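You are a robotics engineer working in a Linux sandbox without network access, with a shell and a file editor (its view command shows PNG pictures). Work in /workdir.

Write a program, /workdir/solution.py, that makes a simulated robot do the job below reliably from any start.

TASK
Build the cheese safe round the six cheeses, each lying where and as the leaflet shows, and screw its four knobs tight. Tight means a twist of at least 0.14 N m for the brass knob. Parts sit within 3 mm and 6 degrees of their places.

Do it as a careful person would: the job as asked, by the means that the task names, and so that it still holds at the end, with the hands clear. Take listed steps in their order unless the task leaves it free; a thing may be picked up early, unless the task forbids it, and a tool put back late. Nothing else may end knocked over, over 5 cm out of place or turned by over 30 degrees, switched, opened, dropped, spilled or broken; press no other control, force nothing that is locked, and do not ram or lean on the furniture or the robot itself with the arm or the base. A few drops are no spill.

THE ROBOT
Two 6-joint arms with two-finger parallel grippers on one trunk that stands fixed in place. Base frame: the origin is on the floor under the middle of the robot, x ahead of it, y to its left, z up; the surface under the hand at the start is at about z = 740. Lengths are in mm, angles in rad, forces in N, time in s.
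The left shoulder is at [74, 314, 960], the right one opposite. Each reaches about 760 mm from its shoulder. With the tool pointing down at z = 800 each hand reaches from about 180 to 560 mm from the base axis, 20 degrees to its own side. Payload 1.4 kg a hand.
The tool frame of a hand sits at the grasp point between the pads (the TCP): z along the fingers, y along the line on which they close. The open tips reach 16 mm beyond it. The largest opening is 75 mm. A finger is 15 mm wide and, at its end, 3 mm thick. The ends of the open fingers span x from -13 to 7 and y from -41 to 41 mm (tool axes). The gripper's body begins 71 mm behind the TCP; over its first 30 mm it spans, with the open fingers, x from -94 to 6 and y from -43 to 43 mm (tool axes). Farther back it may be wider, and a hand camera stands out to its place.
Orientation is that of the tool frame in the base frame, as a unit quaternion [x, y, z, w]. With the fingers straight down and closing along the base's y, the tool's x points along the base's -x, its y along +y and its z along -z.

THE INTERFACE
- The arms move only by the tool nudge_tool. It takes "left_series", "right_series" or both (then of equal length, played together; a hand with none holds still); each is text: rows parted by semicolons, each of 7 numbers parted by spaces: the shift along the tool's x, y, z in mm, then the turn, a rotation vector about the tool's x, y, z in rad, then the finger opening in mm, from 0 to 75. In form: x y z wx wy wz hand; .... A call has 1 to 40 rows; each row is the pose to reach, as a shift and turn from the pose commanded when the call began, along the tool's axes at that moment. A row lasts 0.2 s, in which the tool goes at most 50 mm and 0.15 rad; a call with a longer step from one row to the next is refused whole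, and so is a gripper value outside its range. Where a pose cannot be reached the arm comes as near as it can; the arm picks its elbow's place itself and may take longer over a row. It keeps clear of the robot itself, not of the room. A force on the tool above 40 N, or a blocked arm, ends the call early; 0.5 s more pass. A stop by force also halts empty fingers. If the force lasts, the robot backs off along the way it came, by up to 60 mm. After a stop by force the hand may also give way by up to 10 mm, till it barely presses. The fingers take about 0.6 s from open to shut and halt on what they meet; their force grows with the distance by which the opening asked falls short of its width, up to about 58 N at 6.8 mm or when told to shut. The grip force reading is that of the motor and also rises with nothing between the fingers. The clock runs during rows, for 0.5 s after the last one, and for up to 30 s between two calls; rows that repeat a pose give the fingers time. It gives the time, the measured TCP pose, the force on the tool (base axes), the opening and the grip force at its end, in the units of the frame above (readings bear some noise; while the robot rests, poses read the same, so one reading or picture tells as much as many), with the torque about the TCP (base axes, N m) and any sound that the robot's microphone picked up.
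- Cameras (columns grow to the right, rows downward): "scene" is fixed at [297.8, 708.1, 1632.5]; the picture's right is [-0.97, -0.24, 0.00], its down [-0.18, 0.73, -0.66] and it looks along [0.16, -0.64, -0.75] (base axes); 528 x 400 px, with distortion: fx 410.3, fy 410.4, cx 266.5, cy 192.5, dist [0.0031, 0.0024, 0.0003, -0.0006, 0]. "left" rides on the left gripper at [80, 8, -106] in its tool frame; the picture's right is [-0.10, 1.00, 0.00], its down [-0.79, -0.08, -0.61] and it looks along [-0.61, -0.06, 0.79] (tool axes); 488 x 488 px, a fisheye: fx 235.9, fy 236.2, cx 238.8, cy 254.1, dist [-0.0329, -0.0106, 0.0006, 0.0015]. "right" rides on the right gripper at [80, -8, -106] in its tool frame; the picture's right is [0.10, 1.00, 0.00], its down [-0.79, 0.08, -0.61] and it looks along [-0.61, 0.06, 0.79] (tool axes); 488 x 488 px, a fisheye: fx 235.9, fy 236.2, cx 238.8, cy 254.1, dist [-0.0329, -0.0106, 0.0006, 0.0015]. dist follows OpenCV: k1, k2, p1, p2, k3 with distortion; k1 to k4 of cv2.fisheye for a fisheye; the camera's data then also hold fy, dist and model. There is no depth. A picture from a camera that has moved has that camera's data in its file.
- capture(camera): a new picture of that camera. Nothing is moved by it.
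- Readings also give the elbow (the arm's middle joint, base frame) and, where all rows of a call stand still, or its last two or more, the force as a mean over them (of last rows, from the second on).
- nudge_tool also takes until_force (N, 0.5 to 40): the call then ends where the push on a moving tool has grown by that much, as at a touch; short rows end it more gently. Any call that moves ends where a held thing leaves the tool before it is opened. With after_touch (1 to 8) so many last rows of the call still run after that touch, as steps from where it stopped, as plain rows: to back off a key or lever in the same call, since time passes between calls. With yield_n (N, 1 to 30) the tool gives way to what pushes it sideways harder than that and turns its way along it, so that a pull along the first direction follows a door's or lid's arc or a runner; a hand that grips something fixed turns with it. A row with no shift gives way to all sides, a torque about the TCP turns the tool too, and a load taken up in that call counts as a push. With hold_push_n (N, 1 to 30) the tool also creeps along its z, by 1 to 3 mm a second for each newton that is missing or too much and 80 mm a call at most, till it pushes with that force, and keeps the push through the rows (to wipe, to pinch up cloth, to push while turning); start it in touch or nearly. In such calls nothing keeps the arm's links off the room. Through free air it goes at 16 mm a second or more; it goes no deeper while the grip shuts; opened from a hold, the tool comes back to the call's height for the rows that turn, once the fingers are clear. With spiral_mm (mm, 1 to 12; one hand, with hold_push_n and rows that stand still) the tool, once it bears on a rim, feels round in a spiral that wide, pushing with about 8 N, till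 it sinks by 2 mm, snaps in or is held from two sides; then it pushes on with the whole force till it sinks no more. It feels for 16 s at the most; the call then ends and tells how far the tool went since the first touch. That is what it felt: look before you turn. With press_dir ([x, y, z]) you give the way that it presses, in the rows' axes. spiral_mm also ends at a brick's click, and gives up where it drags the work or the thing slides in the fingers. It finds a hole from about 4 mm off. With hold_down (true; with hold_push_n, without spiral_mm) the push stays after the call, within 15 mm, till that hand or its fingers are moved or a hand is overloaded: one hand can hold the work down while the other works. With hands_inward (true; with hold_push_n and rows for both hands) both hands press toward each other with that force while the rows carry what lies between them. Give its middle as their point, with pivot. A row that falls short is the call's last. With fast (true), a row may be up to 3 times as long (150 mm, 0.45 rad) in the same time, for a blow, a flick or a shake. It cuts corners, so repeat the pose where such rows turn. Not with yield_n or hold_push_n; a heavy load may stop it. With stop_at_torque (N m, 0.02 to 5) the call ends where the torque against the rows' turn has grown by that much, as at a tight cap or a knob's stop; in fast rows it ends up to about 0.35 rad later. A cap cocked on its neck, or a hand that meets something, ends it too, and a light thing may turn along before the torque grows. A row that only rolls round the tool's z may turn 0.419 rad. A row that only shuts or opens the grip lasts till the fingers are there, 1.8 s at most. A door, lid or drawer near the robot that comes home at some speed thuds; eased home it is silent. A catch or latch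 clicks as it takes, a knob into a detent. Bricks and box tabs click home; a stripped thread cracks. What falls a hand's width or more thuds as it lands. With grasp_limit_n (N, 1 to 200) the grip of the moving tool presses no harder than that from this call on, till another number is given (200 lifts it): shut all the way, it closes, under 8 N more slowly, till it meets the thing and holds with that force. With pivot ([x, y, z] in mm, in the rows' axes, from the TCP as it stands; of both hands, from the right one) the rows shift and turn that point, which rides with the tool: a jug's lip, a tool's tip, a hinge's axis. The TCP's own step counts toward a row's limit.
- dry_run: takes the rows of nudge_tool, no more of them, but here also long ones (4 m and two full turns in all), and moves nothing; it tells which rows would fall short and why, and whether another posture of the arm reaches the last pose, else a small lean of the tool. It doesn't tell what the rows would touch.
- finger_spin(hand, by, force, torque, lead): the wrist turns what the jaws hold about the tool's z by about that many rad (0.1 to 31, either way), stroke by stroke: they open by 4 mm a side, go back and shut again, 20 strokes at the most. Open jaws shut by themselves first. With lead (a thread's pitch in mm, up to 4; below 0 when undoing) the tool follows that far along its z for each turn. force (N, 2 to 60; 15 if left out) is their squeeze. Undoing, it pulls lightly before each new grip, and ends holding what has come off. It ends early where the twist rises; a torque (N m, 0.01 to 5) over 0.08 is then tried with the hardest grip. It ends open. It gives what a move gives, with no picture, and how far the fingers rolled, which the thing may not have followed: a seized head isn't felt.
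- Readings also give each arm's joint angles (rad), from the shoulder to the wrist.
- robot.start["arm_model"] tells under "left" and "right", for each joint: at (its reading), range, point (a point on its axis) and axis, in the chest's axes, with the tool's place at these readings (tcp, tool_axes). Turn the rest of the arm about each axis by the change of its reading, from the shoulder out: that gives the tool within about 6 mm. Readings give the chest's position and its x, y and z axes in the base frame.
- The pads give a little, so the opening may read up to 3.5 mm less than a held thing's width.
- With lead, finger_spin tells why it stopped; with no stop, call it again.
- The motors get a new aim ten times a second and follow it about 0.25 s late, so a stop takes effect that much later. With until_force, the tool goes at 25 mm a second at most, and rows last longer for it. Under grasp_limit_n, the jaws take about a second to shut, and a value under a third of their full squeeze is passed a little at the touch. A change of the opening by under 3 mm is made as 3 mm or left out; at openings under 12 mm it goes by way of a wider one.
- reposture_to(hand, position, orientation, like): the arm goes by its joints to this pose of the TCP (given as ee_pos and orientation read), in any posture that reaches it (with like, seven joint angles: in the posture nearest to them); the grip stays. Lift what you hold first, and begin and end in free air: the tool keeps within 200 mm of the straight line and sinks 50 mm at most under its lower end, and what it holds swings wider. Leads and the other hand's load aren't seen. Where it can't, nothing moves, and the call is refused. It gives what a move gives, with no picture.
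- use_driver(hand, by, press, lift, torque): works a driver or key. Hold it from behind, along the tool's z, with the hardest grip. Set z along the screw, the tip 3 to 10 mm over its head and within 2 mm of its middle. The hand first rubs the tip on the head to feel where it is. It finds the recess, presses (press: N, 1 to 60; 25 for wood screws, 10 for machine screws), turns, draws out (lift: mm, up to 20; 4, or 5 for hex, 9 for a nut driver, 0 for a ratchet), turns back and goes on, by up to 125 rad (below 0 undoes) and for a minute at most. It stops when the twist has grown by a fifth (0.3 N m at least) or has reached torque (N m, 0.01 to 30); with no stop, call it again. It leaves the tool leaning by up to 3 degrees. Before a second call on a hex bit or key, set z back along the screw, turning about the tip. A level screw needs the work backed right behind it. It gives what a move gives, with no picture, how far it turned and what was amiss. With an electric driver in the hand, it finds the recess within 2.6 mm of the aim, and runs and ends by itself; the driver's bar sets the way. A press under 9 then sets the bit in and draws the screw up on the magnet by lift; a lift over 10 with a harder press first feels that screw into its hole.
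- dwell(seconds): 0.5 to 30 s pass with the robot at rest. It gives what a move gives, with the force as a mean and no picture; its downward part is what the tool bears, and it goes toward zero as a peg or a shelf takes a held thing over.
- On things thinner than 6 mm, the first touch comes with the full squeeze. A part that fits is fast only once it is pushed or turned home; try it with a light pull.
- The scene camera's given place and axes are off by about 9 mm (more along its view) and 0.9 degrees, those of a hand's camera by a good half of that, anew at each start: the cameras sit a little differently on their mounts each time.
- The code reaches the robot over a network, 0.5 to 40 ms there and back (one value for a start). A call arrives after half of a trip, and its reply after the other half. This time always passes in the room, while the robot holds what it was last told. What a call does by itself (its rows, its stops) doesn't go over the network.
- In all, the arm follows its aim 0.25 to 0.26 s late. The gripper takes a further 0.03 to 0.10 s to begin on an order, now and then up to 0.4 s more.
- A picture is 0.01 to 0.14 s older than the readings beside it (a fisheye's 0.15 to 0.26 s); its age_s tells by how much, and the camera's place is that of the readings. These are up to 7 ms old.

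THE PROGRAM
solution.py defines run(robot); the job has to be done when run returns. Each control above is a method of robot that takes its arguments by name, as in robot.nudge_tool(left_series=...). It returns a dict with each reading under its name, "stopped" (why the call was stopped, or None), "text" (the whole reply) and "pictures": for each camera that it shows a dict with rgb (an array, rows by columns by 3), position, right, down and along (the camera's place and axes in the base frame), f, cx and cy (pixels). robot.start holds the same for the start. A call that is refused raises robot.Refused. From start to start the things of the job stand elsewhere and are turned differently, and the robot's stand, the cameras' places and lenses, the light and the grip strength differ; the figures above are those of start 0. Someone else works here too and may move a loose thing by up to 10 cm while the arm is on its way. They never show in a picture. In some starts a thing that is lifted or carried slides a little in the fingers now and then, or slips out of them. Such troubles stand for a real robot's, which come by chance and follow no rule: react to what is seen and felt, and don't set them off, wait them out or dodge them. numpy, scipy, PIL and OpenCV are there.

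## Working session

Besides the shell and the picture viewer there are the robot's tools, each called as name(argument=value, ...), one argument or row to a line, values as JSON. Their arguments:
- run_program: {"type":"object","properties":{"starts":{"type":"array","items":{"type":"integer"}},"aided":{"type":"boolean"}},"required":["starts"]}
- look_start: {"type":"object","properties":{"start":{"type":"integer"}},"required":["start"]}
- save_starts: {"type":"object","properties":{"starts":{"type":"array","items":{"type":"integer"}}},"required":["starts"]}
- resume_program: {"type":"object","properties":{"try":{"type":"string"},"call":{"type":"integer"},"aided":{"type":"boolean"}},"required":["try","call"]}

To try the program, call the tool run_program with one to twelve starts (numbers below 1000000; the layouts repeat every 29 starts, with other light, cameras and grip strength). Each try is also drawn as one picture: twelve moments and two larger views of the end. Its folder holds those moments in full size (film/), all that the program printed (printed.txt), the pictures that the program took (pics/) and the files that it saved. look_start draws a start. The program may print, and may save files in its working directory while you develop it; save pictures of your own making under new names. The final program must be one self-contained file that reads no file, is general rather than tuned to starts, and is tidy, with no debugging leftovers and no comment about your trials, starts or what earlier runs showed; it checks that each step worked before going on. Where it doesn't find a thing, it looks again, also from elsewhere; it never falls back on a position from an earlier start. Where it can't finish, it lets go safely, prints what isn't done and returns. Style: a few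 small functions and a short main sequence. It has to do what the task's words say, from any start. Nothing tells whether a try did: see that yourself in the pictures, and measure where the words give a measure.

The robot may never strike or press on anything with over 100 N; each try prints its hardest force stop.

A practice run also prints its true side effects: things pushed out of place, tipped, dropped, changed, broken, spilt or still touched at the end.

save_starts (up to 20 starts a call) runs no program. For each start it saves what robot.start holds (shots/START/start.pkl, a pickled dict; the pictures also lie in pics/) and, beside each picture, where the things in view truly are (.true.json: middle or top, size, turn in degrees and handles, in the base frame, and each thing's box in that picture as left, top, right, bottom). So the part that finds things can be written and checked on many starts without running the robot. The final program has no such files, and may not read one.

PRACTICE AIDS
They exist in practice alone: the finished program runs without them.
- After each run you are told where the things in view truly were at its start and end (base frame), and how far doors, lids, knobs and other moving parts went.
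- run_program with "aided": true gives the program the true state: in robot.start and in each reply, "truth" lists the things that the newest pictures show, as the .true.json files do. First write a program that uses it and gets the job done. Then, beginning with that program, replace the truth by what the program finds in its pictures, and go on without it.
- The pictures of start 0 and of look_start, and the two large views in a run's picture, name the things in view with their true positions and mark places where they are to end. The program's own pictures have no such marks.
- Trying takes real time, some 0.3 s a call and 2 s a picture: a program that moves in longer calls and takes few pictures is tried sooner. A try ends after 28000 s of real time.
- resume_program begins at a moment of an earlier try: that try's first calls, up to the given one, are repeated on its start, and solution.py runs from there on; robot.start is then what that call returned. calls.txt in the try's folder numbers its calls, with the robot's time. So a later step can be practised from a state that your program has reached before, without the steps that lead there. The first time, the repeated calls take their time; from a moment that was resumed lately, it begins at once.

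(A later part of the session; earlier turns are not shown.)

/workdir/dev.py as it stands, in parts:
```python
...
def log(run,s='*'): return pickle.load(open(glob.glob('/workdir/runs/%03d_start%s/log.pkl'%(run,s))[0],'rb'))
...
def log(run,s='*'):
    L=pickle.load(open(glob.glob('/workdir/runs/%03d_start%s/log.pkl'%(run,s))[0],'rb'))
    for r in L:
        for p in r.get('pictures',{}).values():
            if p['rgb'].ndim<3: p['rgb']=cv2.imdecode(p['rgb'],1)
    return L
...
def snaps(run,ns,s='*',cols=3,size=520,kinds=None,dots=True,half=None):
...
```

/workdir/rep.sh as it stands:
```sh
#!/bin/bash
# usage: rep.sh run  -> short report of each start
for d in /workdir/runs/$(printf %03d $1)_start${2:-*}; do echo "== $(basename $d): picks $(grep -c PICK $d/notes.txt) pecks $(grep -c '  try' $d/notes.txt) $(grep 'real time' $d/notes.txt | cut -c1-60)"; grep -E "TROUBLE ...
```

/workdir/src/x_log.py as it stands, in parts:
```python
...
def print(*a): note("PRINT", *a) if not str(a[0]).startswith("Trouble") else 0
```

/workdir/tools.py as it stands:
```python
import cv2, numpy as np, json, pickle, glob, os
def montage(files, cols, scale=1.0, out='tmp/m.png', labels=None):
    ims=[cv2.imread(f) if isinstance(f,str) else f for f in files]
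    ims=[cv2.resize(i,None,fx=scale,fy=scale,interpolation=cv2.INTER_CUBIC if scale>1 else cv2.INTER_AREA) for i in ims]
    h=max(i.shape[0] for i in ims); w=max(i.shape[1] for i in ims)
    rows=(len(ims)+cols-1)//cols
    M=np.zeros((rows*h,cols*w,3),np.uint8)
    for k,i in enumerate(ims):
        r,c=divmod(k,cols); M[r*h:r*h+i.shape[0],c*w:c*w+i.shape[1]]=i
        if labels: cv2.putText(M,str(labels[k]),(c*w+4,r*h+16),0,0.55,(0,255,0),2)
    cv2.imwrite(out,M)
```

```bash
cd /workdir; N=22 ./rep.sh 36
```

```text
== 036_start0: picks 30 pecks 5 [ 883  1434] real time 2089.38 cpu 213.2 MB 456
[ 690  1199] TROUBLE the short is out of reach
[ 730  1247] TROUBLE the short is out of reach
[ 767  1292] TROUBLE the short is out of reach
[ 803  1336] TROUBLE the short is out of reach
[ 845  1386] TROUBLE the short is out of reach
[ 882  1430] TROUBLE the short is out of reach
[ 882  1430] NOT DONE a step failed time and again
== 036_start10: picks 13 pecks 0 [ 670  1694] real time 2155.9 cpu 316.17 MB 465
[  35    97] !! stopped in row 11 (right hand): the held thing left the tool; the commanded pose is now the measured one []
[  36    98] TROUBLE stopped in row 11 (right hand): the held thing left the tool; the commanded pose is now the measured one
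[  38   100] SEARCH ['heart'] [ 420.68 -286.75  740.  ]
[ 344   643] TROUBLE the long is not where it was
[ 344   643] SEARCH ['panel rack'] [552.63 237.04 740.  ]
[ 348   656] SEARCH ['panel rack'] [ 270. -100.  740.]
[ 353   678] SEARCH ['panel rack'] [270. 150. 740.]
[ 359   702] SEARCH ['panel rack'] [ 270. -350.  740.]
[ 364   720] SEARCH ['panel rack'] [270. 400. 740.]
[ 369   737] SEARCH ['panel rack'] [ 480. -100.  740.]
[ 374   753] SEARCH ['panel rack'] [480. 150. 740.]
[ 379   772] SEARCH ['panel rack'] [ 480. -350.  740.]
[ 384   791] SEARCH ['panel rack'] [480. 400. 740.]
[ 389   807] SEARCH ['panel rack'] [ 680. -100.  740.]
[ 394   821] SEARCH ['panel rack'] [680. 150. 740.]
[ 399   835] SEARCH ['panel rack'] [ 680. -350.  740.]
[ 404   848] SEARCH ['panel rack'] [680. 400. 740.]
[ 409   861] TROUBLE the panel rack is nowhere to be seen
[ 409   861] SEARCH ['panel rack'] [646.33 179.32 740.  ]
[ 413   869] SEARCH ['panel rack'] [ 270. -100.  740.]
[ 418   890] SEARCH ['panel rack'] [270. 150. 740.]
[ 424   914] SEARCH ['panel rack'] [ 270. -350.  740.]
== 036_start13: picks 22 pecks 51 [ 960  1476] real time 2625.26 cpu 233.16 MB 454
[ 111   228] !! None ["left hand out of reach, approached as far as the arm can: row 4 (row 4: the arm would meet the robot's body; short by 3.0 mm an
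[ 113   229] PRINT The base stopped short: a pose was out of reach
[ 536   911] trouble something is in the way of the left hand
[ 574   956] trouble a corner of the panel has missed its groove
[ 576   961] TROUBLE a corner of the panel has missed its groove
[ 582   972] TROUBLE something is in the way of the left hand
[ 615  1017] trouble something is in the way of the left hand
[ 617  1020] !! None ['left hand out of reach, approached as far as the arm can: row 6 (row 6: joint 4 at its end (1 is at the shoulder); short by 15.
[ 618  1021] trouble a pose was out of reach
[ 619  1022] TROUBLE a pose was out of reach
[ 654  1072] trouble something is in the way of the left hand
[ 656  1077] !! None ['left hand out of reach, approached as far as the arm can: row 8 (row 8: joint 4 at its end (1 is at the shoulder); short by 18.
[ 657  1078] trouble a pose was out of reach
[ 658  1079] TROUBLE a pose was out of reach
[ 692  1128] trouble the short sticks on its way down
[ 695  1139] !! None ['left hand out of reach, approached as far as the arm can: row 14 (row 14: joint 4 at its end (1 is at the shoulder); short by 9
[ 696  1140] trouble a pose was out of reach
[ 697  1141] TROUBLE a pose was out of reach
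[ 833  1314] trouble the short won't go in
[ 947  1452] trouble the short won't go in
[ 948  1453] TROUBLE the short won't go in
[ 948  1453] NOT DONE a step failed time and again
== 036_start20: picks 33 pecks 47 [1398  2457] real time 4153.7 cpu 296.02 MB 457
[ 178   346] !! None ["left hand out of reach, approached as far as the arm can: row 6 (row 6: the arm would meet the robot's body; short by 4.0 mm an
[ 180   348] PRINT The base stopped short: a pose was out of reach
[ 973  1553] trouble the knob won't go in
[1201  1930] !! stopped in row 12 (left hand): the torque grew by the amount asked; the commanded pose is now the measured one []
[1257  2089] !! stopped in row 18 (left hand): the torque grew by the amount asked; the commanded pose is now the measured one []
[1314  2253] !! stopped in row 19 (right hand): the torque grew by the amount asked; the commanded pose is now the measured one []
[1385  2434] !! stopped in row 12 (right hand): the torque grew by the amount asked; the commanded pose is now the measured one []
[1397  2450] ALL DONE
== 036_start23: picks 16 pecks 0 [ 434   736] real time 1091.2 cpu 139.49 MB 456
[  89   173] TROUBLE the log is not where it was
[  89   173] SEARCH ['log'] [470.88 -15.53 740.  ]
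[ 434   736] Traceback (most recent call last):
IndexError: list index out of range
== 036_start5: picks 28 pecks 16 [1037  2033] real time 3505.73 cpu 261.74 MB 752
[ 506   917] !! stopped in row 6 (left hand): the held thing left the tool; the commanded pose is now the measured one []
[ 507   919] TROUBLE stopped in row 6 (left hand): the held thing left the tool; the commanded pose is now the measured one
[ 834  1490] !! stopped in row 4 (left hand): the torque grew by the amount asked; the commanded pose is now the measured one []
[ 910  1681] !! stopped in row 11 (left hand): the torque grew by the amount asked; the commanded pose is now the measured one []
[ 967  1846] !! stopped in row 13 (left hand): the torque grew by the amount asked; the commanded pose is now the measured one []
[1024  2008] !! stopped in row 18 (left hand): the torque grew by the amount asked; the commanded pose is now the measured one []
[1036  2027] ALL DONE
```

```bash
cd /workdir && tail -22 runs/036_start23/notes.txt | cut -c1-180; grep -E "hauled|slid to|aim anew|site|PULL" runs/036_start{13,5}/notes.txt | sed 's/array//g; s/runs.036_//; s/.notes.txt//' | cut -c1-260 | head -50
```

```text
[ 426   727]   see right 0.54: white 0.57/54 finger+ 0.83/54 finger- 0.90/56 
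[ 426   727]   see right 0.74: base 0.77/134 pyramid 0.69/95 yellow 0.77/40 
[ 430   732]   over [-0.3 -0.3  2.3 -0.1 -0.2  0. ]
[ 431   733]   down [-0.  -0.5 -0.1 -0.  -0.2  0.1] lag [ 0.78  0.08 -0.24]
[ 434   736]   see right 0.49: white 0.51/50 base 0.86/160 pyramid 0.64/88 yellow 0.75/40 finger+ 0.90/68 finger- 0.93/68 
[ 434   736]   left at [ 0.2 -0.1 -0.1 -0.   0.   0. ]
[ 434   736] Traceback (most recent call last):
  File "solution.py", line 2073, in run
    experiment(robot, job)
    ~~~~~~~~~~^^^^^^^^^^^^
  File "solution.py", line 2090, in experiment
    build(job)
    ~~~~~^^^^^
  File "solution.py", line 1987, in build
    place_all(job, kinds)
    ~~~~~~~~~^^^^^^^^^^^^
  File "solution.py", line 1895, in place_all
    raise Hopeless("the %s won't sit in its place" % undone()[0])
                                                     ~~~~~~~~^^^
IndexError: list index out of range

[ 434   736] real time 1091.2 cpu 139.49 MB 456
start13:[  27    51] site [644.1 -73.8 740.   -0.1  -0.   -2.5] 399.19 -> [402. -25. 740.   0.   0.   0.] 34.93 635
start13:[  27    51] PULL 4 (np.int64(100), np.int64(12)) 1.32
start13:[ 106   219]   hauled 0.17 (([-9.87,  5.55,  2.05]), ([0.02, 0.04, 0.01]), [10.3, -2.4, -0.4], 11.1) (([-12.74,  -0.  ,   1.94]), ([0.  , 0.05, 0.  ]), [7.0, -4.5, 11.2], 11.4)
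start13:[ 107   221]   hauled 0.33 (([-4.12,  1.44,  2.49]), ([0.01, 0.02, 0.01]), [7.4, -1.4, 6.5], 11.1) (([-10.64,  -4.8 ,   0.81]), ([-0.02,  0.05, -0.01]), [8.2, -4.2, 7.0], 11.4)
start13:[ 108   223]   hauled 0.5 (([-7.43,  1.67,  1.31]), ([-0.  ,  0.03,  0.01]), [6.4, 0.8, 8.9], 11.1) (([-11.13,  -4.46,   1.05]), ([-0.02,  0.05, -0.  ]), [10.1, -3.4, 5.5], 11.4)
start13:[ 109   224]   hauled 0.67 (([-7.64,  3.26, -0.5 ]), ([0.  , 0.04, 0.01]), [8.7, 1.7, 5.1], 11.1) (([-8.96, -2.31,  2.42]), ([-0.01,  0.04,  0.  ]), [9.8, -6.4, 12.2], 11.4)
start13:[ 110   226]   hauled 0.83 (([-4.74,  1.57, -0.44]), ([-0.  ,  0.03,  0.01]), [8.9, 3.2, 6.4], 11.1) (([-5.3 , -4.44,  1.06]), ([-0.01,  0.02,  0.  ]), [10.2, -7.9, 7.4], 11.1)
start13:[ 112   229]   aim anew left [-5.2  3.2  0.8 -1.1 -1.1  0.2] chest axes: [[1.0, 0.0, -0.0002], [0.0, 1.0, 0.0001], [0.0002, -0.0001, 1.0]]
start13:[ 113   229]   aim anew right [ 0.4 -6.1 -1.5  1.3  0.1 -0.5] chest axes: [[1.0, 0.0, -0.0001], [0.0, 1.0, 0.0], [0.0001, 0.0, 1.0]]
start13:[ 119   235]   slid to [474.1 -37.3 740.1   0.    0.1  -2.1] [450.4 -34.8 740.   -0.   -0.   -0.5] [473.  -35.7 746.3   1.   -2.6  -1.5]
start13:[ 119   235] site [474.1 -37.3 740.1   0.    0.1  -2.1] 97.87 -> [402. -25. 740.   0.   0.   0.] 37.23 636
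start13:[ 119   235] PULL 5 (np.int64(124), np.int64(36)) 1.23
start13:[ 146   301]   hauled 0.33 (([-7.55,  4.1 , -0.12]), ([ 0.02,  0.04, -0.01]), [8.5, 1.2, 7.1], 11.4) (([-7.26, -0.83,  1.73]), ([ 0.  ,  0.03, -0.  ]), [6.8, -2.7, 4.3], 11.1)
start13:[ 147   303]   hauled 0.67 (([-4.57,  5.6 , -0.82]), ([ 0.03,  0.03, -0.01]), [9.7, 2.1, 3.6], 11.4) (([-5.41, -0.98,  1.31]), ([ 0.01,  0.03, -0.01]), [4.5, -4.9, 6.1], 11.1)
start13:[ 148   305]   hauled 1.0 (([-3.13,  6.88, -0.85]), ([ 0.03,  0.01, -0.01]), [8.5, 4.8, 11.1], 11.1) (([-6.64, -2.76,  0.34]), ([ 0.  ,  0.04, -0.01]), [7.9, -5.3, 1.2], 11.1)
start13:[ 149   307]   hauled 1 (([-2.22,  6.57, -1.34]), ([ 0.03,  0.01, -0.01]), [6.1, 5.0, 8.6], 11.1) (([-3.43, -3.45,  1.54]), ([ 0.  ,  0.02, -0.02]), [6.9, -7.0, 2.4], 11.1)
start13:[ 156   314]   slid to [409.5 -27.  740.2  -0.    0.1   0.8] [402. -25. 740.   0.  -0.  -0.] [409.9 -26.6 740.8  -0.4  -1.    0.6]
start13:[ 156   314] site [409.5 -27.  740.2  -0.    0.1   0.8] 30.12 -> [409.5 -27.  740.2  -0.    0.1   0.8] 30.12 636
start13:[ 618  1021]   aim anew left [-2.6  1.2  1.  -0.5 -0.5  0.1] chest axes: [[1.0, 0.0, 0.0], [0.0, 1.0, 0.0], [0.0, 0.0, 1.0]]
start13:[ 657  1078]   aim anew left [-4.   2.4  0.7 -0.5 -1.   0.1] chest axes: [[1.0, 0.0, 0.0], [0.0, 1.0, 0.0], [0.0, 0.0, 1.0]]
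start13:[ 696  1140]   aim anew left [-4.1  2.1  0.9 -0.4 -0.8 -0. ] chest axes: [[1.0, 0.0, 0.0], [0.0, 1.0, 0.0], [0.0, 0.0, 1.0]]
start5:[  27    50] site [607.1  10.2 740.   -0.1   0.1   6.9] 243.8 -> [354.  95. 740.   0.   0.   0.] 33.64 1613
start5:[  27    50] PULL 5 (np.int64(71), np.int64(11)) 4.67
start5:[ 148   298]   hauled 0.12 (([-6.36,  0.62,  1.19]), ([ 0.01,  0.04, -0.01]), [8.1, -1.6, 2.7], 11.3) (([-11.17,   2.21,   0.39]), ([ 0.01,  0.06, -0.02]), [7.5, -6.2, 10.9], 11.5)
start5:[ 149   300]   hauled 0.25 (([-6.06, -3.21,  1.03]), ([ 0.01,  0.04, -0.02]), [6.0, 0.9, 4.7], 11.3) (([-14.06,  -0.83,  -0.1 ]), ([ 0.01,  0.08, -0.02]), [9.5, -8.8, 9.9], 11.5)
start5:[ 150   302]   hauled 0.38 (([-6.17, -2.52, -0.6 ]), ([-0.01,  0.04, -0.01]), [4.9, 4.1, 6.4], 11.3) (([-8.96, -6.72, -0.8 ]), ([-0.02,  0.05, -0.02]), [9.6, -9.6, 8.5], 11.3)
start5:[ 151   304]   hauled 0.5 (([-6.62,  2.06, -2.49]), ([0.  , 0.04, 0.01]), [7.2, 5.5, 4.3], 11.3) (([-7.69, -6.8 , -1.49]), ([-0.02,  0.04, -0.01]), [8.9, -11.2, 11.3], 11.3)
start5:[ 152   306]   hauled 0.62 (([-5.05,  7.21, -2.42]), ([0.01, 0.04, 0.04]), [9.4, 5.9, 5.4], 11.3) (([ -0.98, -10.2 ,  -3.05]), ([-0.04, -0.  ,  0.01]), [8.1, -9.7, 10.0], 11.3)
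start5:[ 153   308]   hauled 0.75 (([-6.21,  7.27, -3.23]), ([0.02, 0.04, 0.03]), [9.7, 6.0, 4.4], 11.3) (([-6.18, -6.28, -2.87]), ([-0.02,  0.03,  0.01]), [7.8, -11.7, 13.0], 11.3)
start5:[ 154   310]   hauled 0.88 (([-6.22,  6.52, -3.35]), ([0.01, 0.04, 0.03]), [9.1, 6.9, 5.8], 11.3) (([-9.5 , -5.2 , -3.91]), ([-0.02,  0.05,  0.01]), [10.6, -12.5, 12.4], 11.3)
start5:[ 155   312]   hauled 1.0 (([-5.26,  9.22, -4.72]), ([0.02, 0.04, 0.03]), [7.3, 6.3, 8.2], 11.3) (([-4.46, -7.65, -4.31]), ([-0.03,  0.02,  0.02]), [9.0, -10.4, 10.3], 11.3)
start5:[ 156   313]   hauled 1 (([-5.33,  8.83, -5.55]), ([0.03, 0.04, 0.03]), [7.4, 4.9, 6.3], 11.3) (([-4.26, -8.05, -4.16]), ([-0.03,  0.02,  0.02]), [8.6, -12.1, 13.4], 11.3)
start5:[ 163   321]   slid to [366.2  92.  740.5  -0.    0.2  -3. ] [354.  95. 740.  -0.   0.   0.] [364.3  93.5 746.    0.1  -1.1  -0.8]
start5:[ 163   321] site [366.2  92.  740.5  -0.    0.2  -3. ] 28.0 -> [366.2  92.  740.5  -0.    0.2  -3. ] 28.0 1599
start5:[ 507   919]   aim anew left [-0.5  0.3  0.1  0.  -0.   0.1] chest axes: [[1.0, 0.0, 0.0], [0.0, 1.0, 0.0], [0.0, 0.0, 1.0]]
start5:[ 584  1038]   hauled 0.25 (([-2.11,  2.11,  1.69]), ([ 0.01,  0.01, -0.02]), [1.7, -3.1, 9.5], 14.4)
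start5:[ 585  1040]   hauled 0.5 (([-2.95,  2.29,  1.51]), ([ 0.01,  0.02, -0.02]), [2.7, -2.9, 9.0], 14.4)
start5:[ 586  1042]   hauled 0.75 (([-3.1 ,  3.22,  1.49]), ([ 0.01,  0.01, -0.02]), [2.4, -2.4, 9.4], 14.4)
start5:[ 587  1044]   hauled 1.0 (([-3.2 ,  3.22,  1.38]), ([ 0.02,  0.02, -0.02]), [2.4, -2.6, 8.4], 14.4)
start5:[ 588  1046]   hauled 1 (([-2.9 ,  2.92,  1.46]), ([ 0.02,  0.02, -0.02]), [2.5, -2.8, 7.2], 14.4)
start5:[ 592  1050]   slid to [ 570.9  306.6  740.1   -0.1   -0.1 -113.7] [ 566.3  310.4  740.     0.    -0.  -115. ] [ 571.2  305.7  740.1    0.    -0.9 -114.3]
start5:[ 835  1491]   aim anew left [ 0.2 -0.2 -0.  -0.   0.1  0.1] chest axes: [[1.0, 0.0, 0.0], [0.0, 1.0, 0.0], [0.0, 0.0, 1.0]]
start5:[ 911  1682]   aim anew left [ 0.2 -0.   0.2  0.1 -0.   0.1] chest axes: [[1.0, 0.0, 0.0], [0.0, 1.0, 0.0], [0.0, 0.0, 1.0]]
start5:[ 968  1846]   aim anew left [-0.2  0.1  0.  -0.  -0.2  0.1] chest axes: [[1.0, 0.0, 0.0], [0.0, 1.0, 0.0], [0.0, 0.0, 1.0]]
start5:[1025  2009]   aim anew left [-0.2 -0.1  0.   0.  -0.   0.2] chest axes: [[1.0, 0.0, 0.0], [0.0, 1.0, 0.0], [0.0, 0.0, 1.0]]
```

```bash
cd /workdir && grep -n "PICK" runs/036_start10/notes.txt | cut -c1-170; awk '/^\[ 29[0-9]/,/SEARCH/' runs/036_start10/notes.txt | cut -c1-200 | head -40
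```

```text
14:[  27    51] PICK heart 4.6 right 42 tilt 10.0 w 50.0 [347.  -41.8] -> [ 363. -466.  740.    0.    0.   60.]
26:[  42   112] PICK shelf 5.25 right 15 tilt 20.0 w 49.0 [ 364.4 -297.8] -> [ 426. -592.  740.    0.    0.  180.]
38:[  63   143] PICK heart 4.64 right 39 tilt 0.0 w 50.0 [ 412.3 -180. ] -> [ 384. -256.  740.    0.    0.  150.]
50:[  83   172] PICK square 4.41 right 9 tilt 10.0 w 46.0 [ 367.1 -121.5] -> [ 363. -361.  740.    0.    0.  -30.]
62:[ 100   198] PICK knob 4.3 right 92 tilt 20.0 w 22.0 [377.2  84.5] -> [ 384. -466.  740.    0.    0.  -30.]
74:[ 118   229] PICK knob 4.38 right 70 tilt 20.0 w 22.0 [415.1  29.8] -> [ 426. -214.  740.    0.    0.    0.]
86:[ 136   260] PICK yellow 5.25 left 171 tilt 40.0 w 46.0 [ 473.6 -150.4] -> [489. 479. 740.   0.   0.  60.]
98:[ 158   301] PICK log 5.79 right 186 tilt 20.0 w 32 [495.7 -77.3] -> [ 321. -445.  740.    0.    0.    0.]
110:[ 177   336] PICK pyramid 4.69 left 12 tilt 20.0 w 46.0 [508.   48.2] -> [384. 500. 740.   0.   0.   0.]
165:[ 275   514] PICK pyramid 1.15 left 12 tilt 20.0 w 46.0 [383.5 501. ] -> [388.1 -10.3 764.4  -0.2   0.1 -89.7]
180:[ 301   568] PICK short 5.55 left 37 tilt 20.59 w 9.61 [547.2 239.4] -> [321. 227. 740.  -0.  -0. -90.]
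193:[ 321   599] PICK long 6.51 left 39 tilt 24.81 w 13.11 [584.7 239. ] -> [384. 479. 740.   0.   0.  60.]
206:[ 342   635] PICK long 7.27 left 48 tilt 33.23 w 13.11 [610.1 238.6] -> [552. 458. 740.   0.   0.  60.]
[ 293   558]   see left 0.59: pyramid 0.62/78 finger+ 0.82/58 finger- 0.87/57 
[ 293   558]   see left 0.77: base 0.78/208 
[ 297   563]   over [ 0.5 -0.2  2.9  0.  -0.  -0.1]
[ 298   565]   down [ 0.4  0.3  0.1  0.  -0.   0. ] lag [ 2.59  0.75 -0.65]
[ 301   568]   see left 0.70: pyramid 0.72/99 base 0.82/259 finger+ 0.84/67 finger- 0.81/67 
[ 301   568]   left at [-0.4  0.5  0.1  0.  -0.   0.3]
[ 301   568] PICK short 5.55 left 37 tilt 20.59 w 9.61 [547.2 239.4] -> [321. 227. 740.  -0.  -0. -90.]
[ 303   575]   see left 0.73: short 0.76/68 panel rack 0.75/142 short 0.67/141 long 0.81/181 long 0.81/117 finger+ 0.90/67 finger- 0.85/67 
[ 303   575]   moved [ 0.  -2.1  0.2 -0.7  0.1  0.4]
[ 307   580]   at grasp [ 0.4  0.2 -0.7 -0.  -0.1 -0. ] lag [1.02 1.6  0.28]
[ 308   581]   grip 9.0 1.8
[ 310   583]   see left 0.77: panel rack 0.77/144 short 0.67/143 long 0.82/183 long 0.84/110 finger+ 0.77/57 finger- 0.78/52 
[ 312   585]   see left 0.67: short 0.69/102 finger+ 0.77/56 finger- 0.73/54 
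[ 312   585]   in hand [ 1.11  0.05  1.94 -0.04  0.04 -0.19] lag [ 1.39  2.57 -0.21] 7.3 30.5
[ 314   591]   see left 0.75: short 0.77/105 finger+ 0.74/56 finger- 0.62/54 
[ 317   595]   over [-0.1 -0.2  2.9 -0.1  0.2 -0. ]
[ 318   597]   down [-0.1 -0.2  0.2 -0.1  0.2 -0. ] lag [ 0.69  0.96 -1.  ]
[ 321   599]   see left 0.74: short 0.76/116 finger+ 0.78/67 finger- 0.68/67 
[ 321   599]   left at [ 0.1 -1.1 -0.   0.2  0.   0.4]
[ 321   599] PICK long 6.51 left 39 tilt 24.81 w 13.11 [584.7 239. ] -> [384. 479. 740.   0.   0.  60.]
[ 323   604]   see left 0.73: long 0.75/104 panel rack 0.74/225 short 0.70/144 long 0.82/167 finger+ 0.85/67 finger- 0.88/67 
[ 323   604]   moved [-0.5  1.1  0.   0.   0.   0.2]
[ 326   608]   at grasp [ 0.   0.3 -0.   0.2 -0.  -0. ] lag [ 0.55  2.72 -0.81]
[ 327   611]   grip 9.2 32.8
[ 329   612]   see left 0.44: panel rack 0.55/221 short 0.40/128 long 0.58/165 finger+ 0.72/59 finger- 0.80/53 WIDE5 0.42
[ 331   616]   see left 0.56: long 0.57/125 finger+ 0.70/67 finger- 0.78/53 
[ 331   616]   in hand [ 1.46 -0.18  0.05  0.09 -1.02  0.12] lag [7.69 3.56 3.89] 7.5 23.1
[ 333   624]   see left 0.63: long 0.64/138 finger+ 0.73/60 finger- 0.79/53 
[ 338   631]   over [ 0.2  0.9  2.5  0.3 -0.1 -0. ]
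[ 339   633]   down [-3.9  1.  -1.5  0.2  0.5 -0. ] lag [ 1.13 -4.17 -2.08]
[ 342   635]   see left 0.56: long 0.66/148 finger+ 0.82/67 finger- 0.83/67 WIDE6 0.38
[ 342   635]   left at [  4.  -16.5   0.1   0.8  -0.    0.8]
[ 342   635] PICK long 7.27 left 48 tilt 33.23 w 13.11 [610.1 238.6] -> [552. 458. 740.   0.   0.  60.]
[ 344   643]   see left 0.13: long 0.13/112 panel rack 0.23/293 short 0.19/97 finger+ 0.89/67 finger- 0.86/67 
[ 344   643] TROUBLE the long is not where it was
[ 344   643] SEARCH ['panel rack'] [552.63 237.04 740.  ]
```

```bash
cd /workdir && export OMP_NUM_THREADS=1; python -c "
from dev import *
snaps(36,[323,329,331,333,342,344],s=10,size=488,half=243)
L=log(36,10)
for r in L:
    if 324<=r['n']<=333 and 'left_width' in r: print(r['n'],r['left_ee_pos'],r['left_wrist_force'],r['left_moment'],r['left_width'],r['left_grip_force'],{k:v for k,v in r['args'].items() if 'series' not in k})
" 2>&1 | tail -12
```

```text
324 [592.6, 242.8, 857.2] [-0.3, -0.3, -0.3] [0.01, 0.03, -0.01] 23.3 0.1 {}
325 [590.5, 243.9, 852.4] [0.5, -0.2, -0.1] [0.01, 0.04, 0.01] 23.3 0.1 {}
326 [591.2, 245.1, 854.0] [0.6, -0.2, 0.1] [0.0, 0.0, -0.01] 23.3 0.0 {}
327 [585.9, 244.9, 854.7] [0.6, -0.1, 3.3] [0.01, 0.53, 0.01] 9.2 32.8 {'grasp_limit_n': 1.5}
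328 [577.6, 243.7, 869.8] [0.4, 1.5, -3.4] [-0.1, 0.11, -0.06] 7.5 22.8 {}
330 [567.9, 245.5, 904.8] [2.0, 0.0, -2.6] [-0.09, 0.15, 0.01] 7.5 23.1 {'grasp_limit_n': 25}
332 [403.6, 496.6, 891.0] [2.6, 2.2, 3.7] [-0.13, 0.05, -0.05] 7.5 22.8 {'fast': False}
```

View /workdir/tmp/m.png

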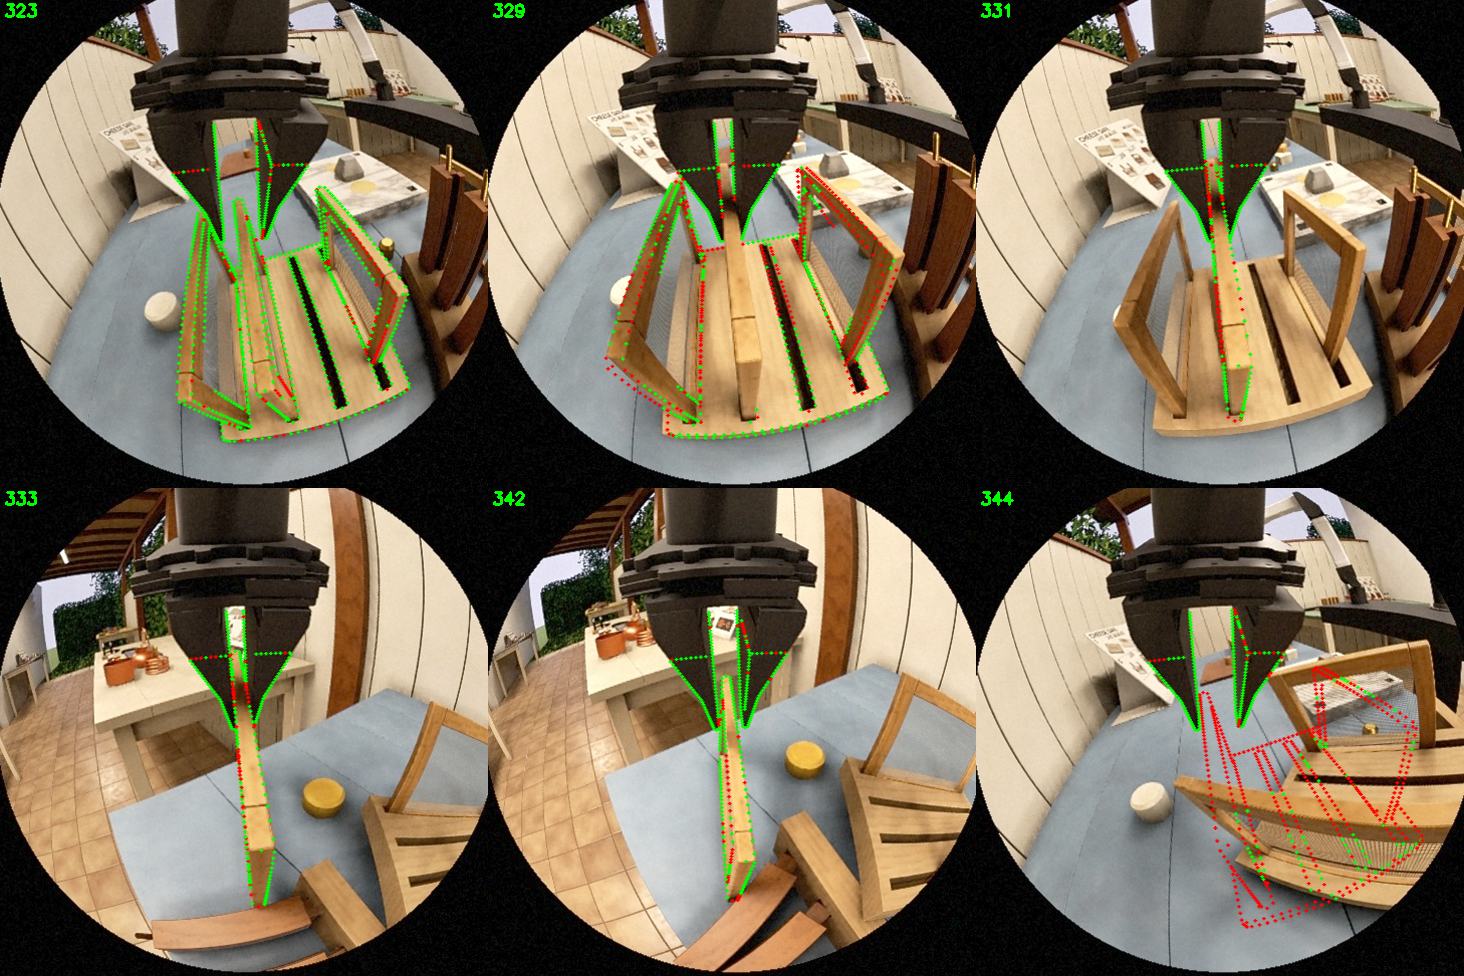

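```bash
cd /workdir && for s in 5 20 0; do echo == $s; grep -A9 -E "PICK (short|long)|RACK" runs/036_start$s/notes.txt | grep -E "PICK|grip|RACK|in hand|rack 0" | grep -v -E ": (short|long) .*panel rack" | cut -c1-150 | head -34; done; echo; grep -E "offers.*panel" runs/036_start13/notes.txt | cut -c1-250;  grep -A3 -m2 "PICK short" runs/036_start13/notes.txt | cut -c1-190
```

```text
== 5
[ 467   846] PICK short 2.03 left 109 tilt 20.59 w 9.61 [548.6 314.6] -> [266.8  96.9 764.7  -0.    0.2  87.2]
[ 472   861]   grip 7.4 25.3
[ 474   863]   see left 0.81: panel rack 0.79/159 long 0.84/96 short 0.82/132 long 0.84/87 finger+ 0.76/56 finger- 0.83/47 
[ 476   865]   in hand [-0.9  -0.    0.62 -0.2  -0.73 -0.34] lag [0.39 0.54 1.51] 7.4 25.0
[ 499   900] PICK short 3.72 left 120 tilt 33.23 w 13.11 [589.4 312.6] -> [466.6  86.9 764.5  -0.1   0.2  87.1]
[ 505   916]   grip 11.5 4.7
[ 520   938] PICK short 2.22 left 117 tilt 30.0 w 8.0 [363.2 542.5] -> [466.5  86.8 764.5  -0.1   0.2  87.2]
[ 527   946]   grip 7.7 5.5
[ 530   949]   in hand [ 0.06 -0.19  0.74  0.21 -0.05 -0.18] lag [-0.26  0.25  0.99] 7.2 43.8
[ 552   980] RACK 6.44 5.55 [  2.7 -37.9   0.   -0.    0.  -21. ]
[ 552   980] PICK knob 3.94 left 26 tilt 20.0 w 22.0 [463.7 259.1] -> [363. -67. 740.   0.   0. -30.]
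[ 557   994]   grip 21.1 38.4
[ 560   997]   in hand [-1.06  0.07 -0.27 -0.06  0.82  0.09] lag [ 0.68 -0.45  1.19] 21.1 39.3
[ 592  1050] PICK long 2.16 left 118 tilt 30.38 w 9.61 [588.1 298.6] -> [370.4 166.8 764.4   0.1   0.2 177.1]
[ 597  1059]   grip 7.9 6.2
[ 599  1061]   see left 0.47: panel rack 0.44/267 long 0.77/145 finger+ 0.75/56 finger- 0.66/47 WIDE7 0.36
[ 601  1063]   in hand [-2.53  0.02  2.58 -0.12 -1.28 -0.19] lag [0.08 0.24 0.92] 7.4 20.9
[ 623  1092] PICK long 2.41 left 127 tilt 40.26 w 9.61 [619.7 285.9] -> [363.   17.2 764.8   0.1   0.2 177.1]
[ 632  1105]   grip 9.6 2.3
[ 634  1107]   see left 0.63: panel rack 0.72/311 finger+ 0.67/56 finger- 0.86/46 WIDE1 0.35
[ 636  1109]   in hand [ 1.51 -0.   -1.18 -0.16 -8.61  0.19] lag [ 0.03 -0.25  2.54] 7.4 29.0
== 20
[ 630  1078] PICK short 2.56 left 55 tilt 40.26 w 9.61 [620.6 141.9] -> [433.4  54.1 764.4   0.1  -0.1  -0.9]
[ 637  1089]   grip 9.5 2.1
[ 639  1091]   see left 0.82: panel rack 0.80/103 long 0.87/125 short 0.81/135 long 0.82/74 finger+ 0.74/56 finger- 0.82/46 
[ 641  1092]   in hand [-0.89  0.15  1.84 -0.28 -0.86  0.54] lag [-0.98  0.38  0.98] 7.3 28.6
[ 663  1121] PICK short 6.83 left 64 tilt 50.18 w 9.61 [656.5 156.1] -> [ 426. -235.  740.    0.    0.  -30.]
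[ 668  1131]   grip 7.3 6.5
[ 670  1133]   see left 0.79: panel rack 0.78/145 long 0.81/142 long 0.81/62 finger+ 0.78/56 finger- 0.84/37 
[ 672  1135]   in hand [-3.1  -0.02  0.95  0.12 -0.48 -0.4 ] lag [-0.33 -0.17  2.15] 7.5 21.1
[ 683  1153] PICK short 1.33 right 36 tilt 20.0 w 8.0 [ 426.7 -235.6] -> [ 430.3 -145.6  764.1    0.1   -0.    -0.9]
[ 690  1170]   grip 7.0 46.0
[ 693  1174]   in hand [-0.84  0.09  1.7   0.05  0.11  0.15] lag [0.27 0.47 1.92] 7.0 46.3
[ 716  1200] RACK 8.95 6.12 [-16.3 -34.3  -0.   -0.   -0.   21. ]
[ 719  1211]   see left 0.82: panel rack 0.81/246 long 0.90/72 finger+ 0.84/65 finger- 0.87/65 
[ 721  1213]   see left 0.81: panel rack 0.80/231 long 0.93/49 finger+ 0.80/65 finger- 0.86/65 
[ 729  1223]   grip 14.3 [-0.91 -0.44 -1.96]
[ 738  1237] PICK long 2.58 left 55 tilt 40.26 w 9.61 [652.3 176.3] -> [356.9 -44.4 764.1   0.1   0.  -90.9]
[ 743  1246]   grip 7.7 6.1
[ 745  1248]   see left 0.71: panel rack 0.77/212 long 0.83/176 finger+ 0.72/56 finger- 0.82/45 WIDE1 0.23
[ 747  1249]   in hand [-2.35 -0.11  1.9   0.12  0.05 -0.38] lag [-0.05  0.17  1.13] 7.5 21.8
[ 769  1278] PICK long 5.3 left 64 tilt 50.18 w 9.61 [682.3 205. ] -> [506.8 -46.8 764.3   0.1   0.  -90.9]
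[ 776  1289]   grip 7.5 8.0
[ 778  1291]   see left 0.67: panel rack 0.76/255 finger+ 0.80/56 finger- 0.73/32 WIDE1 0.57
[ 780  1293]   in hand [-2.8  -0.09  0.42  0.06 -0.37 -0.31] lag [-0.19  0.05  2.27] 7.5 21.8
== 0
[ 616  1100] PICK short 2.92 left 46 tilt 30.38 w 9.61 [563.9 241.8] -> [369.6 -40.  764.7  -0.1  -0.  -76.1]
[ 623  1111]   grip 9.4 2.4
[ 625  1113]   see left 0.62: panel rack 0.69/130 long 0.60/121 short 0.65/143 long 0.50/74 finger+ 0.52/56 finger- 0.69/48 
[ 627  1114]   in hand [ 1.04 -0.27 -1.95 -0.25  1.07  0.37] lag [-0.79  0.36  1.76] 7.4 30.0
[ 649  1144] PICK short 56.37 left 39 tilt 24.81 w 13.11 [611.3 241. ] -> [510. 458. 740.   0.   0. -30.]
[ 654  1155]   grip 11.2 4.9
[ 656  1158]   see left 0.79: panel rack 0.73/206 long 0.82/179 long 0.87/101 finger+ 0.67/54 finger- 0.69/49 
[ 658  1160]   in hand [ 2.03  0.55  1.87 -0.06 -2.51 -0.47] lag [-1.09 -0.11  0.58] 7.4 21.2
[ 669  1173] PICK short 54.01 left 45 tilt 30.0 w 8.0 [509.3 459.1] -> [510. 458. 740.   0.   0. -30.]
[ 676  1184]   grip 7.0 44.0
[ 679  1187]   in hand [ 0.47 -0.21  1.37  0.25 -0.07 -0.09] lag [-0.5   0.65  2.25] 7.0 43.9
[ 690  1199] PICK short 54.01 left 45 tilt 30.0 w 8.0 [509.3 458.4] -> [510. 458. 740.   0.   0. -30.]
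[ 695  1207]   grip 7.0 44.7
[ 698  1211]   in hand [-1.62 -0.43  2.71  0.09  0.32  0.33] lag [0.34 0.93 2.26] 7.0 44.1
[ 709  1222] PICK short 54.01 left 45 tilt 30.0 w 8.0 [508.8 457.9] -> [510. 458. 740.   0.   0. -30.]
[ 716  1232]   grip 7.0 44.4
[ 719  1235]   in hand [-1.48 -0.41  1.07 -0.06  0.52  0.39] lag [0.37 1.83 2.33] 7.0 44.4
[ 730  1247] PICK short 54.01 left 45 tilt 30.0 w 8.0 [510.4 457.6] -> [510. 458. 740.   0.   0. -30.]
[ 735  1255]   grip 7.0 44.0
[ 738  1259]   in hand [ 0.32 -0.24  0.9   0.07  0.74  0.26] lag [0.22 0.95 2.81] 7.0 44.5
[ 749  1270] PICK short 54.08 left 45 tilt 30.0 w 8.0 [511.4 457.6] -> [531. 458. 740.   0.   0. -30.]
[ 756  1281]   grip 7.0 44.5
[ 759  1284]   in hand [-0.55 -0.47  1.06 -0.03  0.66  0.37] lag [1.07 0.56 2.47] 7.0 44.4
[ 767  1292] PICK short 54.16 left 45 tilt 30.0 w 8.0 [532.2 459.6] -> [531. 458. 740.   0.   0. -30.]
[ 772  1300]   grip 7.2 38.9
[ 775  1303]   in hand [-0.91 -0.13  1.1  -0.46  0.3   0.28] lag [-0.05  1.03  1.68] 7.2 38.9
[ 786  1315] PICK short 54.07 left 45 tilt 30.0 w 8.0 [530.7 458. ] -> [510. 458. 740.   0.   0. -30.]
[ 792  1324]   grip 7.0 43.6
[ 795  1327]   in hand [ 0.31 -0.17  0.12 -0.04 -0.06  0.2 ] lag [0.11 0.06 1.55] 7.0 43.8
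[ 803  1336] PICK short 54.01 left 45 tilt 30.0 w 8.0 [509.8 457.8] -> [510. 458. 740.   0.   0. -30.]
[ 810  1346]   grip 7.0 44.3
[ 813  1350]   in hand [ 1.07 -0.17  1.34  0.13  0.37 -0.12] lag [0.78 0.65 2.61] 7.0 44.3
[ 824  1361] PICK short 54.01 left 45 tilt 30.0 w 8.0 [509.3 458.7] -> [510. 458. 740.   0.   0. -30.]
[ 831  1371]   grip 7.2 38.9

[  27    51]   offers [('panel rack', np.float64(0.6), array([605., 207.])), ('panel rack', np.float64(0.51), array([610., 178.])), ('panel rack', np.float64(0.52), array([605., 205.]))]
[ 508   870] PICK short 2.68 left 128 tilt 40.26 w 9.61 [623.6 212.7] -> [309.6 -28.  764.5   0.    0.   90.7]
[ 510   874]   see left 0.75: short 0.78/82 panel rack 0.59/113 short 0.71/142 long 0.55/173 long 0.49/108 finger+ 0.89/62 finger- 0.80/62 
[ 510   874]   moved [ 4.2 -2.5  0.4  0.2 -0.1  0.7]
[ 513   878]   at grasp [ 0.1  0.6  0.4 -0.2  0.   0.1] lag [ 1.06 -0.85 -1.1 ]
--
[ 595   988] PICK short 1.43 left 108 tilt 20.0 w 8.0 [344.1 167.6] -> [309.  -28.7 764.4   0.    0.   90.8]
[ 597   991]   see left 0.54: short 0.55/117 finger+ 0.67/62 finger- 0.64/62 
[ 597   991]   moved [-1.7 -0.4  0.  -0.4  0.1 -0.3]
[ 599   994]   at grasp [-0.2  0.5 -0.3  0.  -0.1  0.1] lag [0.51 0.11 0.7 ]
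```

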